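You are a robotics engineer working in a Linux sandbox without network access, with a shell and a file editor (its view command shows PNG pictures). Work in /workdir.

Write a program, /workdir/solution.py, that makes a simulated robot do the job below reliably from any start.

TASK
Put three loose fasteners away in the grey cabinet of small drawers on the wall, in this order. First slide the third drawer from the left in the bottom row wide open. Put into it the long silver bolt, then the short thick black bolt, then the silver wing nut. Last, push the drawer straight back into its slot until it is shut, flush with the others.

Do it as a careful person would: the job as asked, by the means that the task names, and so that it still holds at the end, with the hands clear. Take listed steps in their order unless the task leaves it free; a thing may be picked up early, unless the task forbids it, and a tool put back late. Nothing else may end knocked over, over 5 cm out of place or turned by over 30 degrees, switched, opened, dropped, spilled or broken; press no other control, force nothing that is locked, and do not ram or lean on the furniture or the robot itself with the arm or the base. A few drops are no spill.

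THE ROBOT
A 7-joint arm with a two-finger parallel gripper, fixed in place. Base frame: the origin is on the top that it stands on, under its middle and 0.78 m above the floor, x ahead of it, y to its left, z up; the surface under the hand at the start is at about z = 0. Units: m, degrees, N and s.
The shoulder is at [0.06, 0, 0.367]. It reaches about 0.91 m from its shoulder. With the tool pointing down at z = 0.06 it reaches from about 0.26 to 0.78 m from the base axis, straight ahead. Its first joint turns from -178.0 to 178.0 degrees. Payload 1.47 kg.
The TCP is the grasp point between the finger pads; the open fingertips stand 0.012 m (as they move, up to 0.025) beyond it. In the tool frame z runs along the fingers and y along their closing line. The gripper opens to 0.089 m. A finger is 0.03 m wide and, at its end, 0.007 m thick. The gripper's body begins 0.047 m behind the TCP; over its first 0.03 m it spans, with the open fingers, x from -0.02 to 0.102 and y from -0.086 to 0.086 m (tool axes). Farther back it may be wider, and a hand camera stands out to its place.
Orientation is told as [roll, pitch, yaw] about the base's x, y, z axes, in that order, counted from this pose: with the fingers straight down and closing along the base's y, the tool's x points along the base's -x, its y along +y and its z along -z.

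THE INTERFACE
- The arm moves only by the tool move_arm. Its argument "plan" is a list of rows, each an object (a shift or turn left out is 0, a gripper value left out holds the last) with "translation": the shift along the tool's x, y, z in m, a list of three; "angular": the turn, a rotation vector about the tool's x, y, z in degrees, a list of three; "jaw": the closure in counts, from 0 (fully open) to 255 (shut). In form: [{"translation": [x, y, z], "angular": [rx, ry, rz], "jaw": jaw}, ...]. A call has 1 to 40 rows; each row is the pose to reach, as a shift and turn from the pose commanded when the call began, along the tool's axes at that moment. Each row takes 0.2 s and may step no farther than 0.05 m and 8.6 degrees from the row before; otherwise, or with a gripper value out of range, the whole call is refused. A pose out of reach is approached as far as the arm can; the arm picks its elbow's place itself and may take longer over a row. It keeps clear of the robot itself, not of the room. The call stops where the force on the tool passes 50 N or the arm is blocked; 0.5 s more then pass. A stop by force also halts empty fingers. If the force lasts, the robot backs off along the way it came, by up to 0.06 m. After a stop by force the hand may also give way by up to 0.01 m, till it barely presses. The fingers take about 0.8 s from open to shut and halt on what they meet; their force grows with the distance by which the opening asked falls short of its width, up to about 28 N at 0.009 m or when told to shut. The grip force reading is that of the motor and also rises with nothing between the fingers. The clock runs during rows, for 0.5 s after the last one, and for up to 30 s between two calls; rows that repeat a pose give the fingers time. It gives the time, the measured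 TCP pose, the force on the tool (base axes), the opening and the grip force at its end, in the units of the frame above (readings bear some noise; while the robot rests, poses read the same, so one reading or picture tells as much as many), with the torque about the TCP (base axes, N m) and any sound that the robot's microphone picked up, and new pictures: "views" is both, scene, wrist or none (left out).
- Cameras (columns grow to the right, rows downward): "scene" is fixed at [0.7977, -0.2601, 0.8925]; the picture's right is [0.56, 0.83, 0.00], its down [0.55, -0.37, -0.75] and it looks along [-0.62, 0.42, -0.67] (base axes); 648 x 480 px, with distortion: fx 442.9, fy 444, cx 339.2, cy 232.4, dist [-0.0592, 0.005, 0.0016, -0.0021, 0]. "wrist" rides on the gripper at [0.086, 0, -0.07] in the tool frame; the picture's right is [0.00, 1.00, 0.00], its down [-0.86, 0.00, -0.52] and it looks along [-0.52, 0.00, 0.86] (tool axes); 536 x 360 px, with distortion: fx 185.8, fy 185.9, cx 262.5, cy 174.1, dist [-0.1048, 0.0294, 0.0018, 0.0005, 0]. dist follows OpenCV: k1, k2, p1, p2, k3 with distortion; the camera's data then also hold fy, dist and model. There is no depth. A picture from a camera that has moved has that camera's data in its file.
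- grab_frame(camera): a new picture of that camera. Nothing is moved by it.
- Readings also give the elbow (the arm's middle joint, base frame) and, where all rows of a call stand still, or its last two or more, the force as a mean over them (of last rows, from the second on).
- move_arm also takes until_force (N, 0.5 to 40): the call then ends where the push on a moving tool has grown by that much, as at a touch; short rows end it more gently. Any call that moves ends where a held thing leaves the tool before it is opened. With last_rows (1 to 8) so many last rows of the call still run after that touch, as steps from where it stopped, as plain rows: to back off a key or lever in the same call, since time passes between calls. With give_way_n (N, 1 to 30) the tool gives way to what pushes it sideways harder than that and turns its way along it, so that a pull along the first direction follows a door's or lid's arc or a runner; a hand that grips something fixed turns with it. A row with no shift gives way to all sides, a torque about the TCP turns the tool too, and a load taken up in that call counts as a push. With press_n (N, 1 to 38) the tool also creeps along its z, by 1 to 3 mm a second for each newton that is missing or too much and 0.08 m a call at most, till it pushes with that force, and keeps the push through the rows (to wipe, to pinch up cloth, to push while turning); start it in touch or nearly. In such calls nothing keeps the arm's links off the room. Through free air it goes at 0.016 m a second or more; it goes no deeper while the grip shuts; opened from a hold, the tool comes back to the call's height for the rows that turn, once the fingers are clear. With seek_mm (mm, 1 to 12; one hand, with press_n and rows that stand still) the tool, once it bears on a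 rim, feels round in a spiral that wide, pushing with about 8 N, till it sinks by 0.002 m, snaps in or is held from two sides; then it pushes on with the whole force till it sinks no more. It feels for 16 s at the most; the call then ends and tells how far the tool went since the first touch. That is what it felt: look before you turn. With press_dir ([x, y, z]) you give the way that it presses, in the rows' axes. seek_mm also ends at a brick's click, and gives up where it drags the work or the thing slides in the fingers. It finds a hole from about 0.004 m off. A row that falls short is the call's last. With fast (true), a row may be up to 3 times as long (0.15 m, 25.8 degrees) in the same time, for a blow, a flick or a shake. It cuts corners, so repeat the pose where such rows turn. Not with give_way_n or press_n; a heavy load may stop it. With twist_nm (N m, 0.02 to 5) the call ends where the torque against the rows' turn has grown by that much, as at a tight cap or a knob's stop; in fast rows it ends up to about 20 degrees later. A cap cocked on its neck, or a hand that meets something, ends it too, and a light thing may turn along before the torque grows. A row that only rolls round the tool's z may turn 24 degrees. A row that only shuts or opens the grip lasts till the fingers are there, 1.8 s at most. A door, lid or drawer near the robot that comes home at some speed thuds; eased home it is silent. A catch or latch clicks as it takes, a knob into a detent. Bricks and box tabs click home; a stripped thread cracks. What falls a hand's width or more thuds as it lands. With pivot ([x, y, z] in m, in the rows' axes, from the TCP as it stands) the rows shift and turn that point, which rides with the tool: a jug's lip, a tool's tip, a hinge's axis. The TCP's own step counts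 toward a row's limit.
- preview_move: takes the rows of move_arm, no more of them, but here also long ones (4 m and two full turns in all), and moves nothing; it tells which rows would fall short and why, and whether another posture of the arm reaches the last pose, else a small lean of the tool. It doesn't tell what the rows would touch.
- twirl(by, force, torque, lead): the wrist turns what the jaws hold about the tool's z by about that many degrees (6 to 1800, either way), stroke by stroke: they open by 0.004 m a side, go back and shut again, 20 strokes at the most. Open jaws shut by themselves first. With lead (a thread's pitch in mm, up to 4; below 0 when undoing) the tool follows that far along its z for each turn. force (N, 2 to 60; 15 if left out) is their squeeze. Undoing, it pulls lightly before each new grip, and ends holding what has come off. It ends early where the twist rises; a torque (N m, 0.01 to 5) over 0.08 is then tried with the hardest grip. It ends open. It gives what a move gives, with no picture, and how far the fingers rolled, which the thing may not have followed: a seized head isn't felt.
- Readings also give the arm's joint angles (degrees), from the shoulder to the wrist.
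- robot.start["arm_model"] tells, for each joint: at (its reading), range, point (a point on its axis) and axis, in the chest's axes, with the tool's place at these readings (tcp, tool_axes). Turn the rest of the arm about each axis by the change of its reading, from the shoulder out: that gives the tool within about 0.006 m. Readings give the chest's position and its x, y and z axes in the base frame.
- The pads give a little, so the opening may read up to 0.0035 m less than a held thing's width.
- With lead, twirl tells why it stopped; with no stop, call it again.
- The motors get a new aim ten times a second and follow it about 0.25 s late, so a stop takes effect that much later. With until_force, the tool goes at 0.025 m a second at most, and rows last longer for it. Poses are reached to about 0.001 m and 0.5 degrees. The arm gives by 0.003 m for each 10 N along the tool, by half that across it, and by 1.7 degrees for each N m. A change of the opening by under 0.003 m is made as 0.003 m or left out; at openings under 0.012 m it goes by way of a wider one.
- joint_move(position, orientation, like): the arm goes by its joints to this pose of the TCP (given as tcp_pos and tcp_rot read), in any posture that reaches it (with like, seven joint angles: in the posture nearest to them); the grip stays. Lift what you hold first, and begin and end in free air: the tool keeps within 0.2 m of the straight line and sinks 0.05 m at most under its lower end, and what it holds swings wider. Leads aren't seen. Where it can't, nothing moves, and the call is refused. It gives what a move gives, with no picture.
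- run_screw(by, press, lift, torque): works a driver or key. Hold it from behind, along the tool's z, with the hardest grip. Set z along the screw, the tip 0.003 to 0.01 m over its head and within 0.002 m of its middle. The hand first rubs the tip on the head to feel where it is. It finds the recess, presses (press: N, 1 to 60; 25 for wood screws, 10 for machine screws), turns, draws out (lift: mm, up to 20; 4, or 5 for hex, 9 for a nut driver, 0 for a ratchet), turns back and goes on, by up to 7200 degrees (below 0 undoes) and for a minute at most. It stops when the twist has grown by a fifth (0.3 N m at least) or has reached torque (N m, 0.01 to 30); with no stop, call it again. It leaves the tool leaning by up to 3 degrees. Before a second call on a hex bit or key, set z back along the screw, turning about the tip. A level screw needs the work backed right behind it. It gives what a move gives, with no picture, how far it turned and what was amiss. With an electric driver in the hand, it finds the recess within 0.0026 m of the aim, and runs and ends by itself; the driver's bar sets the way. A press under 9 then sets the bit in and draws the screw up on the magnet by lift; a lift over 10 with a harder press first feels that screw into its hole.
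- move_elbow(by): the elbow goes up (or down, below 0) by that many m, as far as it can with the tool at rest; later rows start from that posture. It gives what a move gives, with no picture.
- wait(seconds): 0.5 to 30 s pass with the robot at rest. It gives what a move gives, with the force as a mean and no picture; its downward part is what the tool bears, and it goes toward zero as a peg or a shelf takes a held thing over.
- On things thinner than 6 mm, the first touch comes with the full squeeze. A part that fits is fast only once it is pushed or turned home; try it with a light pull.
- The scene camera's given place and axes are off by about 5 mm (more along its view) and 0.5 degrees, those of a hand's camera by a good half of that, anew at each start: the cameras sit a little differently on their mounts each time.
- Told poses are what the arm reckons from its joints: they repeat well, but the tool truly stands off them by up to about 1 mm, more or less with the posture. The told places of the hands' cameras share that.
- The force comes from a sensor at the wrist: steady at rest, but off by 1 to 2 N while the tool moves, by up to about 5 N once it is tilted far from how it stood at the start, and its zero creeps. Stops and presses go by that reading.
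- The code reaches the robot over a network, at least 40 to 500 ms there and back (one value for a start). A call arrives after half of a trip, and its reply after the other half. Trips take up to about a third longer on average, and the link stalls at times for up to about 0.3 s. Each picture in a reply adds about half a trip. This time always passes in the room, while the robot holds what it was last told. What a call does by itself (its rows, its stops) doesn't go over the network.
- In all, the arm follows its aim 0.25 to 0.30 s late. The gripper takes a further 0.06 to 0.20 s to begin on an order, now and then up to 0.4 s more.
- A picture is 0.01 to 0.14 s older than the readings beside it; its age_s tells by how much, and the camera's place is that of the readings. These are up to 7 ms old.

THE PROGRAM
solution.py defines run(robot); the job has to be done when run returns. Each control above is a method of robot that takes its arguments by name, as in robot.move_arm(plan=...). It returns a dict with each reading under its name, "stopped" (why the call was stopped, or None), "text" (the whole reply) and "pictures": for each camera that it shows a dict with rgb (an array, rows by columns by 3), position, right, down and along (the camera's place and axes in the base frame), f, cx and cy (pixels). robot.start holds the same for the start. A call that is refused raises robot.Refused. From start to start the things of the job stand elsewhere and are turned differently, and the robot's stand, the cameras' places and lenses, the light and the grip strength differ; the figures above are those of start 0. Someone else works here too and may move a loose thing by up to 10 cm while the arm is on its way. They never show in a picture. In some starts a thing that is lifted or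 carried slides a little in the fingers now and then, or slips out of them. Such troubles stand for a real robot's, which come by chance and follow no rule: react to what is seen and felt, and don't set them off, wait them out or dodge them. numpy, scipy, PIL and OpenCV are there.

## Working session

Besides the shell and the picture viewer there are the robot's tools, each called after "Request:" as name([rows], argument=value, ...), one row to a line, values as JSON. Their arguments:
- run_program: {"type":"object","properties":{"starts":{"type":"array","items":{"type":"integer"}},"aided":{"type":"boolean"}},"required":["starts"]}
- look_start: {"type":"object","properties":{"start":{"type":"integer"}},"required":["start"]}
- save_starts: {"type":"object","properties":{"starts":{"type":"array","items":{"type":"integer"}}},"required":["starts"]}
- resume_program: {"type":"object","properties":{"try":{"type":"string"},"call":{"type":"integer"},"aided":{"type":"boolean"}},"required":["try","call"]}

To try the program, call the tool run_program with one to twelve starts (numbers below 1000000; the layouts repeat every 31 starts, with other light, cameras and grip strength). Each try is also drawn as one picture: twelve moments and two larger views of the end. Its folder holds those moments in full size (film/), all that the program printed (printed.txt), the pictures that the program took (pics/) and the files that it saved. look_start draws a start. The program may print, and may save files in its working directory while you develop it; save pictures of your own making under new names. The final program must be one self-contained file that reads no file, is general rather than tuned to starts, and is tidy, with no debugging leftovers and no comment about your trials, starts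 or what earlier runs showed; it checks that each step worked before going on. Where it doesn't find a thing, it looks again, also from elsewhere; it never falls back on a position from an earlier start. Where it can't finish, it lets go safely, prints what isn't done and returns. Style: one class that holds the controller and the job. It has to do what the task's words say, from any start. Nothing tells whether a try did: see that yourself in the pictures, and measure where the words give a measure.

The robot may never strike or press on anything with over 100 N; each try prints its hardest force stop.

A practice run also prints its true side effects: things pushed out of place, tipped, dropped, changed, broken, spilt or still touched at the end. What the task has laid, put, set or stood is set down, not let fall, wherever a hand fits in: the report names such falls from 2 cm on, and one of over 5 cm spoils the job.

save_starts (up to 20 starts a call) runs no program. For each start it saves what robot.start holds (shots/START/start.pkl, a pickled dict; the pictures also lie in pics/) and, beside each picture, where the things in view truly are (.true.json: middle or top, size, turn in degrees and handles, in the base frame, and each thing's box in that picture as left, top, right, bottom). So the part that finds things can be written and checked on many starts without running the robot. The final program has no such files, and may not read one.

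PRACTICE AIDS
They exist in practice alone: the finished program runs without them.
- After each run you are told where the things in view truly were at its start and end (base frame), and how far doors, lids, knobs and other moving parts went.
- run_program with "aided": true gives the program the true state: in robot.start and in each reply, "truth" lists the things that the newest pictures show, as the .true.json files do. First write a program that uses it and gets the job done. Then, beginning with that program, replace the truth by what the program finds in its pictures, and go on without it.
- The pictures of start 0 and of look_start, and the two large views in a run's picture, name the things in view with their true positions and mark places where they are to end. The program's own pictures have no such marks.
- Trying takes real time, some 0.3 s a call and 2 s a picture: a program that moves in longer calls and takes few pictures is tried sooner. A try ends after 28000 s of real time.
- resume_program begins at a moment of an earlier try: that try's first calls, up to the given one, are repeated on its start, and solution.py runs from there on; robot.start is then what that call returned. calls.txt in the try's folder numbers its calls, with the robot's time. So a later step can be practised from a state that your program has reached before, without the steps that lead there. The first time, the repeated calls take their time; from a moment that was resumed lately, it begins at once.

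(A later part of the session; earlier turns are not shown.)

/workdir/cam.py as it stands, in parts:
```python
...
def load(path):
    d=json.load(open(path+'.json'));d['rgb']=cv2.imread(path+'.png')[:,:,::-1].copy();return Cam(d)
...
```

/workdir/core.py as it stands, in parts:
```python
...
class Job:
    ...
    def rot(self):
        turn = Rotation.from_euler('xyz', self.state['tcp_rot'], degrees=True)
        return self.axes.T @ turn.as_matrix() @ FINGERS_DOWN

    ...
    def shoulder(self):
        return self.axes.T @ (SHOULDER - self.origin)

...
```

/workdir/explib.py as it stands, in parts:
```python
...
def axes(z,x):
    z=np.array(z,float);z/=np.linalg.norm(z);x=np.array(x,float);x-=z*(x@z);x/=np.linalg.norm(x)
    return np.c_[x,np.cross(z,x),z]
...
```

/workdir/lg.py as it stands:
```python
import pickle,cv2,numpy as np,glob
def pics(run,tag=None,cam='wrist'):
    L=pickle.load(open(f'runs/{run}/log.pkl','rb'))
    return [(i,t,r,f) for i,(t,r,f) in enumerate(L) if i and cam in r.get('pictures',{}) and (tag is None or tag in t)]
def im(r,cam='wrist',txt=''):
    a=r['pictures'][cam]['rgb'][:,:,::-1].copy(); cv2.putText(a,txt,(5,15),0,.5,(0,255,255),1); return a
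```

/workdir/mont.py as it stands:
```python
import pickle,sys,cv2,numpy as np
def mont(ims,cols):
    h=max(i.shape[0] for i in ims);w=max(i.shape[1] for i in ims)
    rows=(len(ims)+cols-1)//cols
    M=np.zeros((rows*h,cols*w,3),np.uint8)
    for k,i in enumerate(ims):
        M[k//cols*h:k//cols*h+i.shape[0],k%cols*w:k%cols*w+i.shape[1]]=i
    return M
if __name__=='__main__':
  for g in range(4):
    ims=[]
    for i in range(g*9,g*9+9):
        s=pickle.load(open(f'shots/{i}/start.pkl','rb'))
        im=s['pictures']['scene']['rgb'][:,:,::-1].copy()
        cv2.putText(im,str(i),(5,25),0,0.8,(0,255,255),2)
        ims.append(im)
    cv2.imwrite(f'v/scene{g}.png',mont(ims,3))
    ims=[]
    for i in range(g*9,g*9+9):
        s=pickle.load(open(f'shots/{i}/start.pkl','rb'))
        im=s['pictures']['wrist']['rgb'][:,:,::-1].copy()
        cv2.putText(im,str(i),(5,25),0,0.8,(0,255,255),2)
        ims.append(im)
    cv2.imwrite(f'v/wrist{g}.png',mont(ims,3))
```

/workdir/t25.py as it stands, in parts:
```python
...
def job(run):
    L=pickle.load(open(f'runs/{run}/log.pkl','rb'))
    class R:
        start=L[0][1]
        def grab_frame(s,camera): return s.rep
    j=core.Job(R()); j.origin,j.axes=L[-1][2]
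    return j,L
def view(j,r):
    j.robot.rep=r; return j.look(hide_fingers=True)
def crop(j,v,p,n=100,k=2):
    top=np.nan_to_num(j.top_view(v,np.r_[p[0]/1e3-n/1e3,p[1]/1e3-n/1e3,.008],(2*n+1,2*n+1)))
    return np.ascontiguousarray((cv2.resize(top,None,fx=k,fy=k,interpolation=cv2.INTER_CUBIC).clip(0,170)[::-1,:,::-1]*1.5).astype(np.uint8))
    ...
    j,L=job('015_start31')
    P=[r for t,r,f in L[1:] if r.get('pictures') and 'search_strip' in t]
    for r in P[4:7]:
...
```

```bash
cd /workdir; head -c 6000 runs/028_start179/calls.txt; cat runs/028_start179/printed.txt | head -30; ls -la runs/028_start179; cat chk.py; cat rep.py
```

```text
1 1.4 s move_arm
2 1.5 s grab_frame
3 12.2 s joint_move
4 12.3 s grab_frame
5 15.9 s grab_frame
6 21.1 s joint_move
7 23.7 s joint_move
8 23.8 s grab_frame
9 26.4 s move_arm
10 29.5 s move_arm
11 30.9 s move_arm
12 32.6 s move_arm
13 34.8 s move_arm
14 36.8 s move_arm
15 40.5 s move_arm
16 43.0 s move_arm
17 44.2 s move_arm
18 46.2 s move_arm
19 51.7 s joint_move
20 54.0 s move_arm
21 54.1 s grab_frame
22 56.4 s move_arm
23 57.3 s move_arm
24 58.5 s joint_move
25 58.6 s grab_frame
26 60.3 s joint_move
27 60.4 s grab_frame
28 61.6 s joint_move
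29 61.7 s grab_frame
30 62.6 s move_arm
31 63.6 s joint_move
32 63.7 s grab_frame
33 67.2 s joint_move
34 67.2 s grab_frame
35 67.9 s preview_move
36 69.6 s move_arm
37 74.4 s move_arm
38 77.2 s move_arm
39 78.7 s move_arm
40 80.1 s move_arm
41 82.5 s move_arm
42 84.2 s move_arm
43 85.8 s move_arm
44 88.0 s joint_move
45 88.1 s grab_frame
46 92.4 s joint_move
47 92.5 s grab_frame
48 93.3 s preview_move
49 94.7 s move_arm
50 99.6 s move_arm
51 101.2 s move_arm
52 103.4 s move_arm
53 104.8 s move_arm
54 107.1 s joint_move
55 107.2 s grab_frame
56 110.9 s joint_move
57 111.0 s grab_frame
58 111.8 s preview_move
59 113.2 s move_arm
60 118.1 s move_arm
61 119.7 s move_arm
62 121.9 s move_arm
63 123.3 s move_arm
64 125.8 s joint_move
65 125.9 s grab_frame
66 129.8 s joint_move
67 129.8 s grab_frame
68 130.5 s preview_move
69 132.0 s move_arm
70 136.8 s move_arm
71 139.0 s move_arm
72 141.2 s move_arm
73 142.9 s move_arm
74 145.3 s joint_move
75 145.4 s grab_frame
76 149.2 s joint_move
77 149.2 s grab_frame
78 150.3 s preview_move
79 151.8 s move_arm
80 156.6 s move_arm
81 158.1 s move_arm
82 160.4 s move_arm
83 161.8 s move_arm
84 164.1 s joint_move
85 164.2 s grab_frame
86 167.7 s joint_move
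87 167.8 s grab_frame
88 168.9 s move_arm
89 171.0 s joint_move
90 171.3 s grab_frame
91 174.0 s joint_move
92 174.1 s grab_frame
93 177.0 s joint_move
94 177.1 s grab_frame
95 178.7 s move_arm
96 180.0 s joint_move
97 180.1 s grab_frame
98 183.2 s joint_move
99 183.2 s grab_frame
100 186.5 s joint_move
101 186.6 s grab_frame
102 190.7 s joint_move
103 190.9 s preview_move
104 192.8 s move_arm
105 197.6 s move_arm
106 200.3 s move_arm
107 201.8 s move_arm
108 203.2 s move_arm
109 204.8 s move_arm
110 207.1 s move_arm
111 208.7 s move_arm
112 210.9 s joint_move
113 211.0 s grab_frame
114 213.6 s joint_move
115 213.7 s grab_frame
116 216.8 s joint_move
117 216.9 s grab_frame
118 218.6 s move_arm
119 220.0 s joint_move
120 220.0 s grab_frame
121 223.3 s joint_move
122 223.3 s grab_frame
123 225.3 s joint_move
124 225.4 s grab_frame
125 229.5 s joint_move
126 229.8 s preview_move
127 231.2 s move_arm
128 235.8 s move_arm
129 238.0 s move_arm
130 240.3 s move_arm
131 241.7 s move_arm
132 244.1 s joint_move
133 244.1 s grab_frame
134 246.9 s joint_move
135 247.0 s grab_frame
136 250.0 s joint_move
137 250.1 s grab_frame
138 252.2 s move_arm
139 253.5 s joint_move
140 253.6 s grab_frame
141 256.0 s joint_move
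142 256.0 s grab_frame
143 258.9 s joint_move
144 259.0 s grab_frame
145 261.4 s move_arm
146 263.6 s joint_move
147 263.7 s grab_frame
148 268.0 s joint_move
149 268.1 s grab_frame
150 271.9 s joint_move
151 271.9 s grab_frame
152 274.8 s move_arm
153 275.6 s joint_move
154 275.7 s grab_frame
155 279.4 s joint_move
156 279.4 s grab_frame
157 280.3 s preview_move
158 281.7 s move_arm
159 286.6 s move_arm
160 288.7 s move_arm
161 291.0 s move_arm
162 292.4 s move_arm
163 294.6 s joint_move
164 294.7 s grab_frame
165 298.0 s joint_move
166 298.0 s grab_frame
167 299.1 s preview_move
168 301.0 s move_arm
169 305.8 s move_arm
170 308.0 s move_arm
171 310.2 s move_arm
172 311.6 s move_arm
173 313.9 s joint_move
174 313.9 s grab_frame
175 317.4 s joint_move
176 317.4 s grab_frame
177 318.5 s preview_move
178 320.3 s move_arm
179 324.9 s move_arm
180 326.6 s move_arm
181 328.9 s move_arm
182 330.3 s move_arm
183 332.5 s joint_move
184 332.6 s grab_frame
185 335.8 s joint_move
186 335.9 s grab_frame
187 336.9 s preview_move
188 338.8 s move_arm
189 343.6 s move_arm
190 345.3 s move_arm
191 347.5 s move_arm
192 349.0 s move_arm
193 351.2 s joint_move
194 351.3 s grab_frame
195 354.9 s joint_move
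196 355.0 s grab_frame
197 356.1 s preview_move
198 357.7 s move_arm
199 362.5 s move_arm
200 364.3 s move_arm
201 366.5 s move_arm
202 368.1 s move_arm
Stopped: the long bolt could not be put away. Not done: put away the long bolt, put away the black bolt, put away the wing nut, shut the drawer.
total 33220
drwxr-xr-x   2 agent agent     4096 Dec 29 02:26 .
drwxr-xr-x 106 agent agent     4096 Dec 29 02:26 ..
-rw-r--r--   1 agent agent     4336 Jan  1  1970 calls.txt
-rw-r--r--   1 agent agent    23235 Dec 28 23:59 dev.txt
-rw-r--r--   1 agent agent  1440860 Jan  1  1970 film.png
-rw-r--r--   1 agent agent 32479362 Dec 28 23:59 log.pkl
-rw-r--r--   1 agent agent      145 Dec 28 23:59 printed.txt
-rw-r--r--   1 agent agent    45191 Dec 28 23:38 solution.py
import sys,glob,json,cv2,numpy as np
from mont import mont
ims=[]
for run in sorted(glob.glob('runs/%s_*'%sys.argv[1])):
    if "Stopped" in open(run+"/printed.txt").read(): print(run,open(run+"/printed.txt").read())
    J=sorted(glob.glob(run+'/pics/*_wrist.json')); last=json.load(open(J[-1]))
    D=[j for j in J if np.linalg.norm(np.subtract(json.load(open(j))['position'],last['position']))<.005]
    a=cv2.imread(D[-1][:-4]+'png')[70:230,192:332]; a=cv2.resize(a,None,fx=2,fy=2,interpolation=cv2.INTER_CUBIC)
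    a=(a*(130/np.percentile(a,70))).clip(0,255).astype(np.uint8)
    cv2.putText(a,run.split('start')[1],(4,18),0,.6,(0,255,255),2); ims.append(a)
    C=[l.split() for l in open(run+'/calls.txt')]
    pv=[i for i,c in enumerate(C) if c[-1]=='preview_move']
    tries=[]
    for i in pv:
        n=0
        while C[i+1+n][-1]=='move_arm': n+=1
        if n: tries.append('%d:%d%s'%(i+1,n,C[i+1+n][-1][0]))
    print(run[5:],'drawer looks',len(D),'picks (call:moves,next)',*tries)
cv2.imwrite('v/a.png',mont(ims,5))
import sys,glob,re
V=len(sys.argv)>2
for run in sorted(glob.glob('runs/%s_*'%sys.argv[1])):
    try: L=open(run+'/dev.txt').read().split('\n')
    except Exception: print(run,'no log'); continue
    g=[l.split()[1] for l in L if 'GRID' in l]; fr=[l.strip()[10:] for l in L if 'FRAME' in l]
    print('==',run[5:],'grid',' '.join(g),'gain',*[l.split()[1] for l in L if 'GAIN' in l][1:],'frame',fr[-1:] ,'calls',len([l for l in L if re.match(r'\s*\d+ ',l)]))
    for l in L:
        if 'SPOT' in l and not V and ' None' in l: pass
        elif 'SPOT' in l:
            m=re.search(r'side (\S+) along (\S+) dh (\S+)',l); sc=max([float(x) for x in re.findall(r"\('%s', (?:np.float\d+\()?([\d.]+)"%l.split()[1][0],l)]+[0])
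            if V or ' CH ' not in l and (not m or abs(float(m[1]))>6 or abs(float(m[2]))>9 or 10<abs(float(m[3])) or sc<.7): print('  ',re.sub(r"np\.float\d+\(|array\(|[()',]|err ",'',l.strip()[5:])[:150])
        elif 'pick>grip' in l and (' w0.' in l or ' w-0' in l): print('   empty grasp',l[:4])
        elif 'CHANGE' in l or 'DROP' in l: print(re.sub(r"[()',]|err ",'',l)[:150])
        elif 'REACH' in l and ('False' in l or 'tilt 0' not in l): print(l[:80])
        elif 'REFUSED' in l or 'left the tool' in l or 'out of reach' in l or 'put_back' in l: print(l[:60],l[l.rfind(' g'):][:90])
    print('   ',*[l[l.find('['):] for l in L if 'GAIN' in l][-1:])
```

```bash
cd /workdir; head -n -120 runs/028_start179/dev.txt | tail -n +30 | cut -c1-190
```

```text
 26                          j t60 [ 140.2 -320.9  249.6] F [ 0.4 -0.4 -0.1] w89.0 [-70  16  -3 109   1  55 106] g0  
 28                          j t62 [  79.6 -490.7  250.2] F [0.1 0.  0.1] w89.0 [-79   2 -13 129   0  50  87] g0  
 30 search>grip              m t63 [  79.6 -490.3  249.8] F [-0.   0.2  0. ] w89.0 [-79   2 -13 129   0  50  87] g0  
 31 approach>search          j t64 [  79.6 -490.3  249.8] F [ 0.1  0.2 -0.1] w89.0 [-79   2 -13 129   0  50  87] g0  
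    SPOT long bolt  (array([-173., -499.]), 147) err side 8.5 along -1.0 dh -2 8 [('l', 0.79, [-173, -499]), ('w', 0.69, [-160, -508])]
 33 approach                 j t67 [-157.8 -498.5  150.8] F [0.3 0.1 0.3] w89.0 [-95 -25  -2 173  -1  40  26] g0  
    SPOT long bolt  (array([-168., -500.]), 150) err side 1.9 along -2.9 dh 1 3 [('l', 0.83, [-168, -500]), ('w', 0.51, [-170, -499])]
    REACH True tilt 0 clear 0.010
    PICK long bolt [-165. -502.   25.] 330 open 36
 36 pick>descend             m t70 [-163.6 -502.7  135.9] F [ 0.3 -0.2  0.1] w35.5 [-89 -30 -16 181 -16  29  32] g0  
 37 pick>descend             m t74 [-165.2 -501.6   49.7] F [ 0.3  0.1 -0.1] w35.5 [-87  10 -17 178 -20  -8  36] g0  
 38 pick>descend             m t77 [-163.8 -502.3   24.7] F [0.3 0.1 0. ] w35.5 [-92  21  -8 175 -10 -16  29] g0 stopped in row 11: TOUCH 
 39 pick>pick                m t79 [-164.1 -501.9   25.8] F [ 0.3  0.1 -0.1] w35.5 [-92  21  -8 176 -10 -16  29] g0  
 40 pick>grip                m t80 [-164.  -501.9   25.8] F [ 0.1 -0.1  0. ] w9.6 [-94  20  -8 175 -11 -16  29] g23  
 41 pick>lift                m t82 [-148.1 -504.3  149.6] F [ 0.2  0.  -0.5] w9.6 [-79 -24 -24 171 -15  40  32] g23  
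    HELD True 9.6
 42 carry                    m t84 [ -75.2 -398.   225.4] F [ 0.1 -0.1  0.2] w0.0 [-68 -21 -11 155   1  50  66] g18 stopped in row 6: the held thing left the tool 
 43 search>grip              m t86 [ -75.  -397.9  225.4] F [-0.   0.1 -0.2] w89.0 [-68 -21 -11 155   1  50  66] g0  
 44 approach>search          j t88 [  79.3 -489.2  250.5] F [ 0.   0.  -0.2] w89.0 [-85   2  -8 129   0  50  88] g0  
    SPOT long bolt  (array([   5., -358.]), 216) err side 1.5 along 1.0 dh 0 8 [('l', 0.94, [5, -358]), ('w', 0.47, [15, -352])]
 46 approach                 j t92 [   2.5 -360.8  151.2] F [-0.   0.1  0.1] w89.0 [-71   4  -2 146   1  30 160] g0  
    SPOT long bolt  (array([   5., -356.]), 213) err side 1.7 along 0.6 dh -3 4 [('l', 0.87, [5, -356]), ('w', 0.5, [-7, -364])]
    REACH True tilt 0 clear 0.133
    PICK long bolt [   1. -359.   25.] 213 open 36
 49 pick>descend             m t95 [   0.9 -358.6  135.1] F [0.2 0.2 0.2] w35.5 [-71   7  -2 146   0  27 164] g0  
 50 pick>descend             m t100 [   0.6 -358.9   50.1] F [ 0.3  0.1 -0.1] w35.5 [-68  23  -3 145   5  12 160] g0  
 51 pick>descend             m t101 [   1.1 -359.1   42.7] F [0.1 0.2 0. ] w35.5 [-66  25  -5 144  10  11 157] g0 stopped in row 5: TOUCH 
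 52 pick>lift                m t103 [   0.5 -359.3  149.6] F [-0.   0.1 -0.2] w35.5 [-61   4 -12 146   2  30 162] g0  
    HELD False 35.5
 53 search>grip              m t105 [   0.7 -359.3  149.8] F [ 0.2  0.  -0.1] w88.3 [-61   4 -12 146   2  30 162] g0  
 54 approach>search          j t107 [  80.1 -490.7  250.1] F [0.1 0.1 0.1] w88.3 [-72   2 -21 128   1  50  87] g0  
    SPOT long bolt  (array([   6., -358.]), 216) err side 0.5 along 1.0 dh 0 8 [('l', 0.94, [6, -358]), ('w', 0.41, [15, -352])]
 56 approach                 j t111 [   8.6 -356.   149.7] F [ 0.  -0.1  0. ] w88.3 [-68   5  -4 145   1  30 161] g0  
    SPOT long bolt  (array([   5., -356.]), 213) err side 1.7 along 0.6 dh -3 4 [('l', 0.86, [5, -356]), ('w', 0.5, [-5, -363])]
    REACH True tilt 0 clear 0.140
    PICK long bolt [   8. -354.   25.] 213 open 36
 59 pick>descend             m t113 [   8.8 -353.9  135.3] F [ 0.3 -0.2  0. ] w35.5 [-68   8  -5 144   1  28 163] g0  
 60 pick>descend             m t118 [   8.2 -354.    50.4] F [0.1 0.  0.2] w35.5 [-68  24  -3 143   6  13 160] g0  
 61 pick>descend             m t120 [   8.7 -353.3   42.4] F [0.2 0.1 0.1] w35.5 [-68  26  -3 142   7  12 159] g0 stopped in row 5: TOUCH 
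 62 pick>lift                m t122 [   9.1 -354.2  150.1] F [0.2 0.2 0.1] w35.5 [-63   6  -9 144   2  30 164] g0  
    HELD False 35.5
 63 search>grip              m t123 [   7.9 -354.6  149.6] F [0.1 0.2 0. ] w89.0 [-63   5  -9 145   2  30 164] g0  
 64 approach>search          j t126 [  80.5 -490.6  249.6] F [ 0.1  0.4 -0.1] w89.0 [-74   2 -18 128   0  50  87] g0  
    SPOT long bolt  (array([   6., -358.]), 216) err side 0.5 along 1.0 dh 0 8 [('l', 0.94, [6, -358]), ('w', 0.4, [15, -352])]
 66 approach                 j t130 [  -5.8 -365.9  150. ] F [ 0.3  0.  -0.1] w89.0 [-62   3 -11 148   1  29 160] g0  
    SPOT long bolt  (array([   5., -357.]), 213) err side 0.9 along 1.2 dh -3 3 [('l', 0.86, [5, -357]), ('w', 0.51, [-6, -364])]
    REACH True tilt 0 clear 0.133
    PICK long bolt [   1. -360.   25.] 213 open 24
 69 pick>descend             m t132 [   1.5 -360.4  135.3] F [0.2 0.3 0.3] w24.0 [-62   7 -11 146   3  27 162] g0  
 70 pick>descend             m t137 [   1.5 -359.9   49.5] F [0.  0.  0.3] w24.0 [-65  24  -6 145  12  12 154] g0  
 71 pick>descend             m t139 [   0.9 -359.7   35.3] F [0.2 0.5 0.5] w24.3 [-66  26  -5 144  14  10 153] g0 stopped in row 8: TOUCH 
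 72 pick>lift                m t141 [   0.5 -358.4  150.2] F [ 0.   0.  -0.1] w24.0 [-56   4 -17 146   2  30 163] g0  
    HELD False 24.0
 73 search>grip              m t143 [   0.5 -358.5  150. ] F [ 0.1  0.2 -0.1] w89.0 [-56   4 -17 146   2  30 163] g0  
 74 approach>search          j t145 [  80.1 -490.4  250.5] F [0.2 0.3 0.1] w89.0 [-67   2 -25 128   1  50  87] g0  
    SPOT long bolt  (array([   6., -358.]), 216) err side 0.5 along 1.0 dh 0 8 [('l', 0.93, [6, -358]), ('w', 0.48, [15, -352])]
 76 approach                 j t149 [  -5.7 -366.3  149.9] F [ 0.3 -0.1  0. ] w89.0 [-71   3  -2 148   0  29 160] g0  
    SPOT long bolt  (array([   6., -356.]), 213) err side 1.1 along -0.2 dh -3 6 [('l', 0.85, [6, -356]), ('w', 0.5, [-5, -363]), ('l', 0.85, [6, -356]), ('w', 0.52, [-6, -364])]
    REACH True tilt 0 clear 0.126
    PICK long bolt [  -6. -364.   25.] 213 open 36
 79 pick>descend             m t152 [  -5.4 -364.   135.6] F [-0.1 -0.   0.2] w36.5 [-71   6  -2 148   1  27 163] g0  
 80 pick>descend             m t157 [  -5.6 -363.8   49.6] F [0.1 0.2 0.2] w35.8 [-71  22  -2 146   4  12 161] g0  
 81 pick>descend             m t158 [  -5.6 -363.6   42.4] F [0.1 0.1 0.1] w36.5 [-68  24  -3 146   8  10 157] g1 stopped in row 5: TOUCH 
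 82 pick>lift                m t160 [  -6.1 -362.7  150.1] F [0.3 0.1 0.1] w36.5 [-61   3 -11 148   0  29 164] g0  
    HELD False 36.5
 83 search>grip              m t162 [  -6.  -362.7  150. ] F [ 0.   0.  -0.2] w89.0 [-61   3 -11 148   0  29 164] g0  
 84 approach>search          j t164 [  80.7 -490.8  250.4] F [0.3 0.  0.1] w89.0 [-72   2 -20 128   1  50  87] g0  
    SPOT long bolt  (array([   5., -358.]), 216) err side 1.5 along 1.0 dh 0 8 [('l', 0.93, [5, -358]), ('w', 0.43, [14, -352])]
 86 approach                 j t168 [   0.8 -360.6  149.8] F [ 0.1 -0.1 -0.1] w89.0 [-70   4  -3 146   0  30 146] g0  
    SPOT long bolt  None  2 [('l', 0.86, [5, -357])]
 88 search>grip              m t169 [   0.9 -360.9  150. ] F [0.4 0.  0.1] w89.0 [-70   4  -3 146   1  30 145] g0  
 89 approach>search          j t171 [  80.4 -490.6  250.3] F [0.3 0.3 0.1] w89.0 [-80   2 -12 128   0  50  88] g0  
    SPOT long bolt  None  6 [('l', 0.91, [6, -358])]
 91 approach>search          j t174 [ 260.3 -470.2  199.6] F [ 0.1 -0.1 -0.1] w89.0 [-88  38  -3  84   2  58  89] g0  
    SPOT long bolt  None  4 [('l', 0.45, [1, -362])]
 93 approach>search          j t177 [ -80.  -470.   200.3] F [0.2 0.1 0. ] w89.0 [-88 -24  -2 163  -1  41  91] g0  
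    SPOT long bolt  None  5 [('l', 0.39, [6, -358])]
 95 search_changes>grip      m t179 [ -80.1 -470.   200.2] F [0.3 0.1 0.1] w89.0 [-88 -24  -2 163  -1  41  91] g0  
 96 search_changes>search_changes j t180 [ -60.4 -319.7  250.1] F [0.3 0.1 0. ] w89.0 [-63 -18   0 149   0  49 117] g0  
    SPOT long bolt CH (array([   6., -358.]), 213) err side 0.5 along 1.0 dh -3 3 [('l', 0.92, [6, -358]), ('w', 0.56, [27, -345])]
 98 search_changes>search_changes j t183 [ 139.8 -320.   250.1] F [0.1 0.1 0.2] w89.0 [-70  16  -3 110   1  54 106] g0  
    SPOT long bolt CH (array([   4., -359.]), 216) err side 2.5 along 2.0 dh 0 7 [('l', 0.9, [4, -359]), ('w', 0.67, [18, -345]), ('l', 0.9, [4, -359]), ('w', 0.62, [-1, -364])]
```

```bash
cd /workdir; cat > t41.py <<'E'
from t25 import *
j,L=job('028_start179')
P=[(i,t,r) for i,(t,r,f) in enumerate(L) if i and r.get('pictures')]
print([(i,t) for i,t,r in P])
ims=[]
for i,t,r in P:
    if i in (32,34,45,47,55,57,65,67,75,77,85,87,120,122,124,166):
        v=view(j,r); a=crop(j,v,(10,-380),n=80,k=2); cv2.putText(a,str(i),(4,18),0,.6,(0,255,255),2); ims.append(a)
cv2.imwrite('v/a.png',mont(ims,4))
E
python3 t41.py
```

```text
[(2, 'find_cabinet>search'), (4, 'find_cabinet>search'), (5, 'find_cabinet>search'), (8, 'face_drawer'), (21, 'drawer_gain>drawer_gain'), (25, ''), (27, ''), (29, ''), (32, 'approach>search'), (34, 'approach>look_closely'), (45, 'approach>search'), (47, 'approach>look_closely'), (55, 'approach>search'), (57, 'approach>look_closely'), (65, 'approach>search'), (67, 'approach>look_closely'), (75, 'approach>search'), (77, 'approach>look_closely'), (85, 'approach>search'), (87, 'approach>look_closely'), (90, 'approach>search'), (92, 'approach>search'), (94, 'approach>search'), (97, 'search_changes>search_changes'), (99,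 'search_changes>search_changes'), (101, 'search_changes>search_changes'), (113, 'approach>search'), (115, 'approach>search'), (117, 'approach>search'), (120, 'search_changes>search_changes'), (122, 'search_changes>search_changes'), (124, 'search_changes>search_changes'), (133, 'approach>search'), (135, 'approach>search'), (137, 'approach>search'), (140, 'search_changes>search_changes'), (142, 'search_changes>search_changes'), (144, 'search_changes>search_changes'), (147, 'approach>search'), (149, 'approach>search'), (151, 'approach>search'), (154, 'approach>search'), (156, 'approach>look_closely'), (164, 'approach>search'), (166, 'approach>look_closely'), (174, 'approach>search'), (176, 'approach>look_closely'), (184, 'approach>search'), (186, 'approach>look_closely'), (194, 'approach>search'), (196, 'approach>look_closely')]
```

View /workdir/v/a.png

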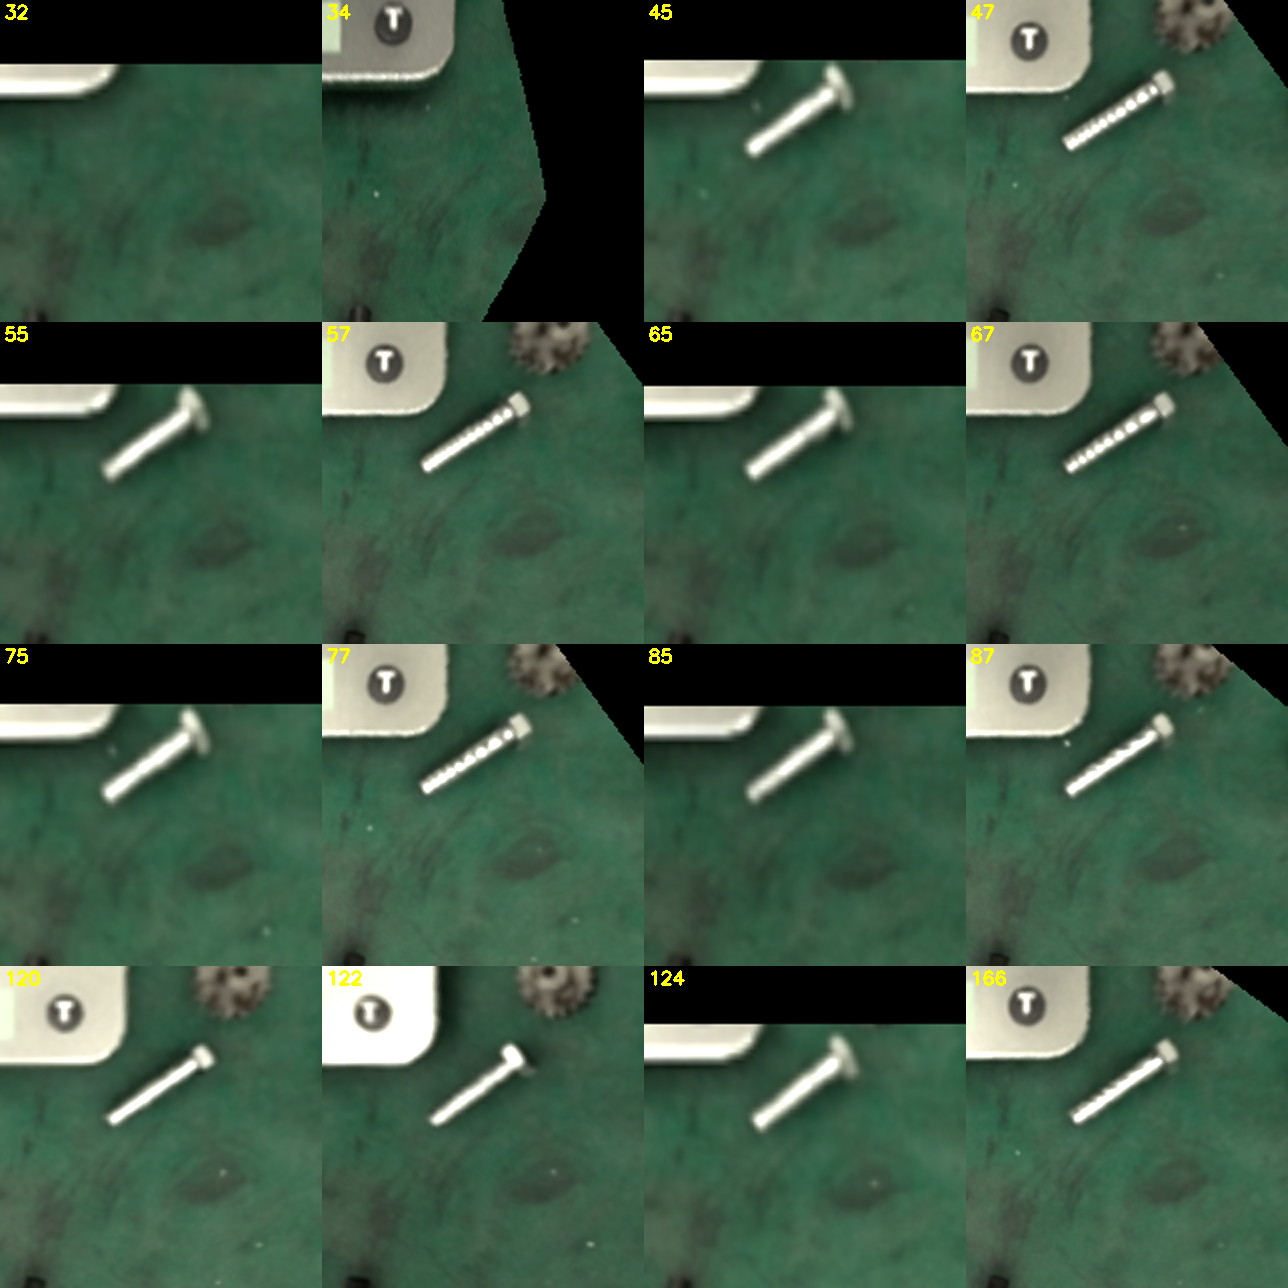

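```bash
cd /workdir; cat t31.py | head -40; for r in 028_start158 028_start173; do grep -n -m1 -B4 -A10 PICK runs/$r/dev.txt | cut -c1-170; done; cat > t42.py <<'E'
from t31 import *
np.set_printoptions(suppress=True,linewidth=200,precision=0)
import json,glob,pickle
for s in range(31):
    j=job(s)
    T={}
    for f in glob.glob('shots/%d/pics/*.true.json'%s):
        d=json.load(open(f))
        for t in (d if isinstance(d,list) else d.get('things',d)): T[t['name']]=t
    out=[]
    for n in ('bolt','black bolt','wing nut'):
        if n in T:
            c=T[n].get('centre',T[n].get('middle')); p=j.axes.T@(np.array(c)-j.origin); out.append('%s %s r%.0f'%(n[:2],(p[:2]*1e3),1e3*np.linalg.norm((p-j.shoulder)[:2])))
    print(s,'sh',j.shoulder[:2]*1e3,'yaw %.0f'%np.degrees(np.arctan2(j.axes[1,0],j.axes[0,0])),*out)
E
python3 t42.py
```

```text
import pickle,json,cv2,numpy as np,core,itertools
np.set_printoptions(suppress=True,linewidth=200,precision=3)
def job(s):
    class R: start=pickle.load(open(f'shots/{s}/start.pkl','rb'))
    j=core.Job(R())
    t=json.load(open(f'shots/{s}/pics/000_scene.true.json'))
    t=t if isinstance(t,list) else t['things']
    d=[o for o in t if o['name'].endswith('cabinet drawer')]
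    o=[o for o in d if o['name'].startswith('bottom third')]
    if not o: return None
    o=o[0]; ax=-np.array(o['axis']); yaw=np.arctan2(ax[1],ax[0])-np.pi/2
    place=np.array(o['handles'][0])*[1,1,0]+0.02*ax
    j.set_frame(yaw,place); j.things=t
    return j
# hand points: fingers (open), body, camera
H=[]
for lo,hi in (([-.016,-.056,-.05],[.016,.056,.02]),([-.04,-.086,-.2],[.04,.086,-.047]),([-.02,-.03,-.13],[.11,.03,-.047])):
    H+=list(itertools.product(*[np.linspace(a,b,4) for a,b in zip(lo,hi)]))
H=np.array(H)
BOX={'cab':([-.255,-.025,.2],[.158,.2,.525]),'wall':([-2,.155,-1],[2,1,2]),'drill':([-.43,-.27,0],[-.29,-.03,.34]),'lamp':([.25,-.15,0],[.5,.1,.42])}
def clear(j,a,b):
    out={k:1 for k in BOX}
    for u in np.linspace(0,1,41):
        p,r,pts,_=j.forward(a+(b-a)*u)
        P=p+H@r.T
        for k,(lo,hi) in BOX.items():
            out[k]=min(out[k],np.linalg.norm(P-np.clip(P,lo,hi),axis=1).min())
    return out
def fmt(c): return ' '.join('%s %3.0f'%(k,v*1e3) for k,v in c.items())
if __name__=='__main__':
  for s in [90]+list(range(31)):
    j=job(s)
    if j is None: print(s,'none'); continue
    o=j.origin; az=np.degrees(np.arctan2(o[1],o[0]-.06))
    F=j.posture(np.array([0,-.18,.36]),j.facing(15))
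    look=lambda a: np.radians([a,-28,0,113,0,63,-165])
    print(s,'sh',j.shoulder[:2],'az %4.0f F0 %4.0f'%(az,np.degrees(F[0])),'|',fmt(clear(j,look(az),F)),'| 45:',fmt(clear(j,look(45),F)),'| sweep',fmt(clear(j,look(-90),look(100))))
38-    SPOT long bolt  (array([ -45., -606.]), 210) err side 0.6 along 3.0 dh 2 9 [('l', 0.84, [-45, -606]), ('w', 0.67, [-29, -595]), ('l', 0.83, [-45, -606]), ('w', 0.6
39- 36 approach                 j t72 [ -31.3 -617.   152.2] F [-0.2 -0.2  0.2] w88.4 [-24 -30  -1 176  -1  42 -55] g0  
40-    SPOT long bolt  (array([ -47., -605.]), 210) err side 0.5 along -3.3 dh 2 6 [('l', 0.83, [-47, -605]), ('w', 0.62, [-30, -593]), ('l', 0.81, [-47, -605]), ('w', 0.
41-    REACH True tilt 8 clear 0.037
42:    PICK long bolt [ -41. -604.   28.] 390 open 24
43- 39 pick>descend             m t75 [ -26.8 -610.2  136.5] F [-0.4 -0.4  0.1] w24.0 [-23 -25   0 176   0  37 -53] g0  
44- 40 pick>descend             m t80 [ -37.8 -605.7   52.9] F [-0.4 -0.3  0. ] w24.0 [-22   6   0 176   4   6 -56] g0  
45- 41 pick>descend             m t83 [ -41.2 -603.7   28. ] F [-0.3  0.3  1.1] w24.0 [-23  16   2 175   5  -3 -56] g0 stopped in row 11: TOUCH 
46- 42 pick>pick                m t84 [ -41.1 -603.8   28. ] F [-0.5  0.3  1.2] w24.0 [-23  16   2 175   5  -3 -56] g0  
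47- 43 pick>grip                m t85 [ -41.  -603.9   28. ] F [-1.  -0.5  4. ] w9.6 [-23  16   2 175   5  -3 -56] g28  
48- 44 pick>lift                m t88 [ -25.  -611.5  152. ] F [-0.4 -0.  -0.1] w9.6 [-20 -29  -4 175  -3  42 -51] g28  
49-    HELD True 9.6
50- 45 carry                    m t92 [   1.1 -240.5  345. ] F [-0.1 -0.3 -0.1] w9.6 [ -4 -41  45 139  36  71 113] g28  
51- 46 set_down                 m t95 [  0.3 -81.3 345.3] F [-0.1  0.1 -0.2] w9.6 [-18 -21  74 122  35  55 129] g28  
52- 47 set_down                 m t99 [ -0.3 -46.6 274.5] F [-0.   0.4 -0.5] w9.6 [-44 -22 104 122  42  45 126] g28  
39-    SPOT long bolt  (array([-173., -611.]), 195) err side 2.0 along -7.6 dh 2 6 [('l', 0.81, [-173, -611]), ('w', 0.63, [-154, -604]), ('l', 0.78, [-173, -611]), ('w',
40-    REACH False tilt 4 clear 0.010
41-    REACH False tilt 4 clear 0.010
42-    REACH True tilt 4 clear 0.009
43:    PICK long bolt [-177. -613.   27.] 360 open 41
44- 40 pick>descend             m t90 [-171.9 -620.5  136.5] F [-0.1  0.2  0.1] w41.6 [-102  -26   -3  178   -3   32  -58] g0  
45- 41 pick>descend             m t94 [-177.2 -614.9   53. ] F [ 0.1  0.1 -0.1] w41.6 [-104    7    0  177    5    0  -63] g0  
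46- 42 pick>descend             m t98 [-177.2 -613.2   23. ] F [-0.1 -0.1  0.8] w41.6 [-106   20    2  174    4  -10  -62] g0 stopped in row 13: TOUCH 
47- 43 pick>pick                m t100 [-177.  -613.2   24.1] F [0.  0.1 0.1] w41.6 [-106   19    2  174    4   -9  -63] g0  
48- 44 pick>grip                m t101 [-177.  -613.3   25.2] F [-1.  -0.4  3.8] w0.0 [-106   19    2  174    4   -9  -63] g22  
49- 45 pick>grip                m t103 [-177.2 -613.    25.5] F [-0.1  0.1  0. ] w41.2 [-106   18    2  174    3   -9  -63] g0  
50- 46 pick>lift                m t106 [-168.4 -628.7  149.6] F [ 0.1  0.2 -0.3] w41.2 [-97 -24 -10 172  -7  39 -55] g0  
51-    HELD False 41.2
52- 47 search>grip              m t108 [-168.4 -628.7  149.4] F [ 0.   0.3 -0.2] w88.4 [-97 -24 -10 172  -7  39 -55] g0  
53- 48 approach>search          j t112 [  79.5 -490.   249.8] F [-0.1  0.3  0.2] w88.4 [-54 -15   1 146   0  49  82] g0  
0 sh [-258. -488.] yaw 0 bo [  87. -416.] r352 bl [ -87. -474.] r172 wi [  76. -603.] r353
1 sh [-426. -496.] yaw -45 bo [ -13. -579.] r422 bl [  86. -432.] r516 wi [ 179. -459.] r606
2 sh [-358. -488.] yaw 0 bo [  37. -487.] r395 bl [ -87. -478.] r271 wi [ 161. -433.] r522
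3 sh [-208. -538.] yaw 0 bo [ -44. -608.] r178 bl [ 213. -518.] r421 wi [ 365. -472.] r577
4 sh [-426. -496.] yaw -45 bo [  23. -577.] r456 bl [ 267. -550.] r695 wi [ 182. -430.] r612
5 sh [-458. -538.] yaw 0 bo [-194. -434.] r284 bl [ 116. -495.] r576 wi [ 176. -553.] r634
6 sh [-476. -581.] yaw 45 bo [ 177. -586.] r653 bl [-103. -454.] r394 wi [ 213. -521.] r691
7 sh [-376. -446.] yaw -45 bo [-100. -482.] r279 bl [ -19. -562.] r376 wi [ 259. -508.] r638
8 sh [-408. -538.] yaw 0 bo [-150. -406.] r290 bl [  17. -528.] r425 wi [ 228. -600.] r639
9 sh [-459. -488.] yaw 0 bo [ -75. -440.] r387 bl [ -98. -546.] r366 wi [ 233. -587.] r699
10 sh [-426. -496.] yaw -45 bo [-100. -445.] r331 bl [-119. -518.] r308 wi [   2. -581.] r437
11 sh [-359. -488.] yaw 0 bo [ -77. -488.] r282 bl [  76. -382.] r448 wi [   7. -546.] r371
12 sh [-458. -538.] yaw 0 bo [ 112. -586.] r572 bl [ 220. -527.] r678 wi [ 196. -611.] r658
13 sh [-426. -496.] yaw -45 bo [-117. -519.] r310 bl [ -74. -571.] r360 wi [ 105. -612.] r544
14 sh [-476. -496.] yaw -45 bo [-215. -454.] r264 bl [ 202. -545.] r679 wi [ 127. -527.] r603
15 sh [-359. -538.] yaw 0 bo [  51. -596.] r414 bl [  68. -449.] r436 wi [ 269. -579.] r629
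16 sh [-426. -496.] yaw -45 bo [ 137. -606.] r574 bl [ -65. -610.] r379 wi [   1. -399.] r439
17 sh [-358. -538.] yaw 0 bo [ -68. -601.] r297 bl [ 238. -610.] r600 wi [ 220. -428.] r588
18 sh [-276. -446.] yaw -45 bo [-164. -613.] r201 bl [ 165. -596.] r466 wi [ 209. -552.] r497
19 sh [-376. -446.] yaw -45 bo [ 183. -599.] r580 bl [ -14. -500.] r366 wi [ 130. -526.] r513
20 sh [-308. -538.] yaw 0 bo [  23. -499.] r333 bl [ 116. -598.] r428 wi [ 383. -549.] r691
21 sh [-375. -496.] yaw -45 bo [ 154. -422.] r535 bl [ 303. -530.] r680 wi [ 308. -437.] r686
22 sh [-459. -488.] yaw 0 bo [-139. -505.] r320 bl [ -98. -570.] r370 wi [ 234. -493.] r693
23 sh [-408. -538.] yaw 0 bo [  35. -541.] r443 bl [-105. -527.] r303 wi [ 111. -620.] r525
24 sh [-369. -478.] yaw -90 bo [-165. -505.] r206 bl [ -54. -474.] r315 wi [  74. -524.] r445
25 sh [-276. -446.] yaw -45 bo [  10. -508.] r292 bl [ -81. -482.] r198 wi [ 220. -568.] r511
26 sh [-376. -446.] yaw -45 bo [ -33. -475.] r345 bl [ 195. -403.] r573 wi [ 296. -455.] r673
27 sh [-458. -488.] yaw 0 bo [  11. -419.] r474 bl [  77. -429.] r538 wi [  88. -543.] r549
28 sh [-426. -446.] yaw -45 bo [-105. -518.] r329 bl [ 245. -486.] r672
29 sh [-326. -496.] yaw -45 bo [ -38. -597.] r305 bl [ 217. -520.] r544 wi [ 176. -606.] r514
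30 sh [-408. -488.] yaw 0 bo [-180. -546.] r235 bl [ 333. -530.] r742 wi [ 182. -532.] r592
```

```bash
cd /workdir; cat > t43.py <<'E'
from t25 import *
np.set_printoptions(suppress=True,linewidth=200,precision=3)
j,L=job('028_start179')
for i,(t,r,f) in enumerate(L):
    if i and 'descend' in t and 'tcp_pos' in r:
        j.state=r
        F=j.rot.T@j.axes.T@r['contact_force']; M=j.rot.T@j.axes.T@r['torque']
        print(i,(j.pos*1e3).round(1),'w',r['width'],'F',F,'M',M, bool(r['stopped']))
print(L[51][1]['text'])
E
python3 t43.py
```

```text
36 [-163.6 -502.7  135.9] w 0.0355 F [ 0.36   0.021 -0.099] M [ 0.006 -0.05  -0.   ] False
37 [-165.2 -501.6   49.7] w 0.0355 F [ 0.21  -0.237  0.099] M [-0.029 -0.03  -0.   ] False
38 [-163.8 -502.3   24.7] w 0.0355 F [ 0.21  -0.236 -0.   ] M [-0.024 -0.021  0.01 ] True
49 [   0.9 -358.6  135.1] w 0.0355 F [-0.277  0.059 -0.2  ] M [0.014 0.033 0.01 ] False
50 [   0.6 -358.9   50.1] w 0.0355 F [-0.306 -0.079  0.101] M [-0.008  0.031 -0.   ] False
51 [   1.1 -359.1   42.7] w 0.0355 F [-0.193  0.114 -0.   ] M [0.011 0.019 0.01 ] True
59 [   8.8 -353.9  135.3] w 0.0355 F [-0.142 -0.331 -0.   ] M [-0.042  0.009 -0.   ] False
60 [   8.2 -354.    50.4] w 0.0355 F [-0.084 -0.055 -0.2  ] M [0.003 0.014 0.01 ] False
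61 [   8.7 -353.3   42.4] w 0.0355 F [-0.222 -0.025 -0.1  ] M [-0.008  0.031  0.   ] True
69 [   1.5 -360.4  135.3] w 0.024 F [-0.33   0.143 -0.301] M [0.026 0.052 0.   ] False
70 [   1.5 -359.9   49.5] w 0.024 F [-0.001  0.001 -0.3  ] M [ 0.   -0.    0.01] False
71 [   0.9 -359.7   35.3] w 0.0243 F [-0.442  0.311 -0.497] M [0.003 0.05  0.   ] True
79 [  -5.4 -364.   135.6] w 0.0365 F [ 0.084  0.055 -0.2  ] M [ 0.019 -0.011  0.   ] False
80 [  -5.6 -363.8   49.6] w 0.0358 F [-0.192  0.114 -0.2  ] M [0.025 0.016 0.   ] False
81 [  -5.6 -363.6   42.4] w 0.0365 F [-0.138  0.03  -0.1  ] M [-0.003  0.022  0.   ] True
104 [  19.  -357.5  138.8] w 0.0358 F [-0.261 -0.081 -0.34 ] M [-0.002  0.036  0.001] False
105 [   7.2 -359.9   54.1] w 0.0358 F [-0.236  0.058 -0.333] M [0.004 0.028 0.002] False
106 [   4.5 -361.5   33.5] w 0.0358 F [ 0.226 -0.125 -0.783] M [-0.026  0.055 -0.011] True
127 [  11.1 -359.1  134.5] w 0.0358 F [-0.419  0.065 -0.201] M [ 0.031  0.06  -0.   ] False
128 [  11.9 -358.1   49.8] w 0.0358 F [-0.14   0.024 -0.2  ] M [0.019 0.026 0.   ] False
129 [  11.9 -357.9   34.3] w 0.0358 F [-0.381 -0.156 -0.5  ] M [-0.005  0.058  0.01 ] True
158 [   5.9 -364.9  136.8] w 0.0355 F [-0.354 -0.148 -0.428] M [0.    0.05  0.001] False
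159 [  -0.4 -366.3   50.8] w 0.0355 F [-0.326 -0.003 -0.523] M [0.015 0.048 0.002] False
160 [  -1.8 -366.3   34. ] w 0.0355 F [-0.086  0.042 -0.807] M [ 0.015  0.048 -0.008] True
168 [  -9.4 -372.3  135.4] w 0.0365 F [-0.302 -0.095 -0.199] M [-0.007  0.044 -0.   ] False
169 [  -9.8 -371.5   49.5] w 0.0365 F [-0.316  0.265 -0.3  ] M [ 0.051  0.049 -0.01 ] False
170 [ -10.2 -371.4   34.7] w 0.0365 F [-0.199  0.103 -0.5  ] M [ 0.021  0.04  -0.01 ] True
178 [   4.2 -362.4  134.9] w 0.0464 F [-0.338  0.124 -0.201] M [ 0.029  0.046 -0.01 ] False
179 [   4.3 -362.2   50.2] w 0.0464 F [-0.456  0.286 -0.301] M [ 0.047  0.071 -0.   ] False
180 [   4.4 -362.2   41.4] w 0.0464 F [-0.219 -0.039 -1.   ] M [ 0.007  0.042 -0.   ] True
188 [  12.2 -356.8  135.6] w 0.0454 F [-0.037  0.221 -0.5  ] M [0.052 0.013 0.   ] False
189 [  10.9 -357.1   50. ] w 0.0454 F [-0.279  0.045 -0.2  ] M [0.021 0.04  0.01 ] False
190 [  11.2 -357.    41.4] w 0.0461 F [-0.593  0.314 -1.   ] M [0.003 0.064 0.01 ] True
198 [   3.5 -362.2  135. ] w 0.0416 F [-0.357  0.054 -0.299] M [0.018 0.065 0.01 ] False
199 [   4.1 -361.6   49.9] w 0.0416 F [-0.441  0.259 -0.499] M [0.052 0.074 0.   ] False
200 [   4.5 -362.2   41. ] w 0.0413 F [-0.608 -0.53  -0.4  ] M [0.06  0.067 0.01 ] True
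time_s: 101.2
tcp_pos: [0.1739, -0.3696, 0.0427]
tcp_rot: [-0.2, -0.1, -57.1]
contact_force: [0.2, -0.1, 0.0]
torque: [0.01, 0.02, -0.01]
width: 0.0355
gripper_force: 0.1
joint angles: [-66.4, 24.8, -4.6, 144.4, 9.7, 10.8, 157.1]
elbow: [0.1249, -0.158, 0.611]
joints allow a turn about the tool's z of: [60.0, -360.0]
chest position: [-0.0001, -0.0002, 0.367]
chest axes: [[1.0, 0.0, 0.0], [0.0, 1.0, 0.0], [0.0, 0.0, 1.0]]
stopped in row 5: the force on the tool changed by as much as was asked; the commanded pose now lies on the row's line, as far along as the tool got
```

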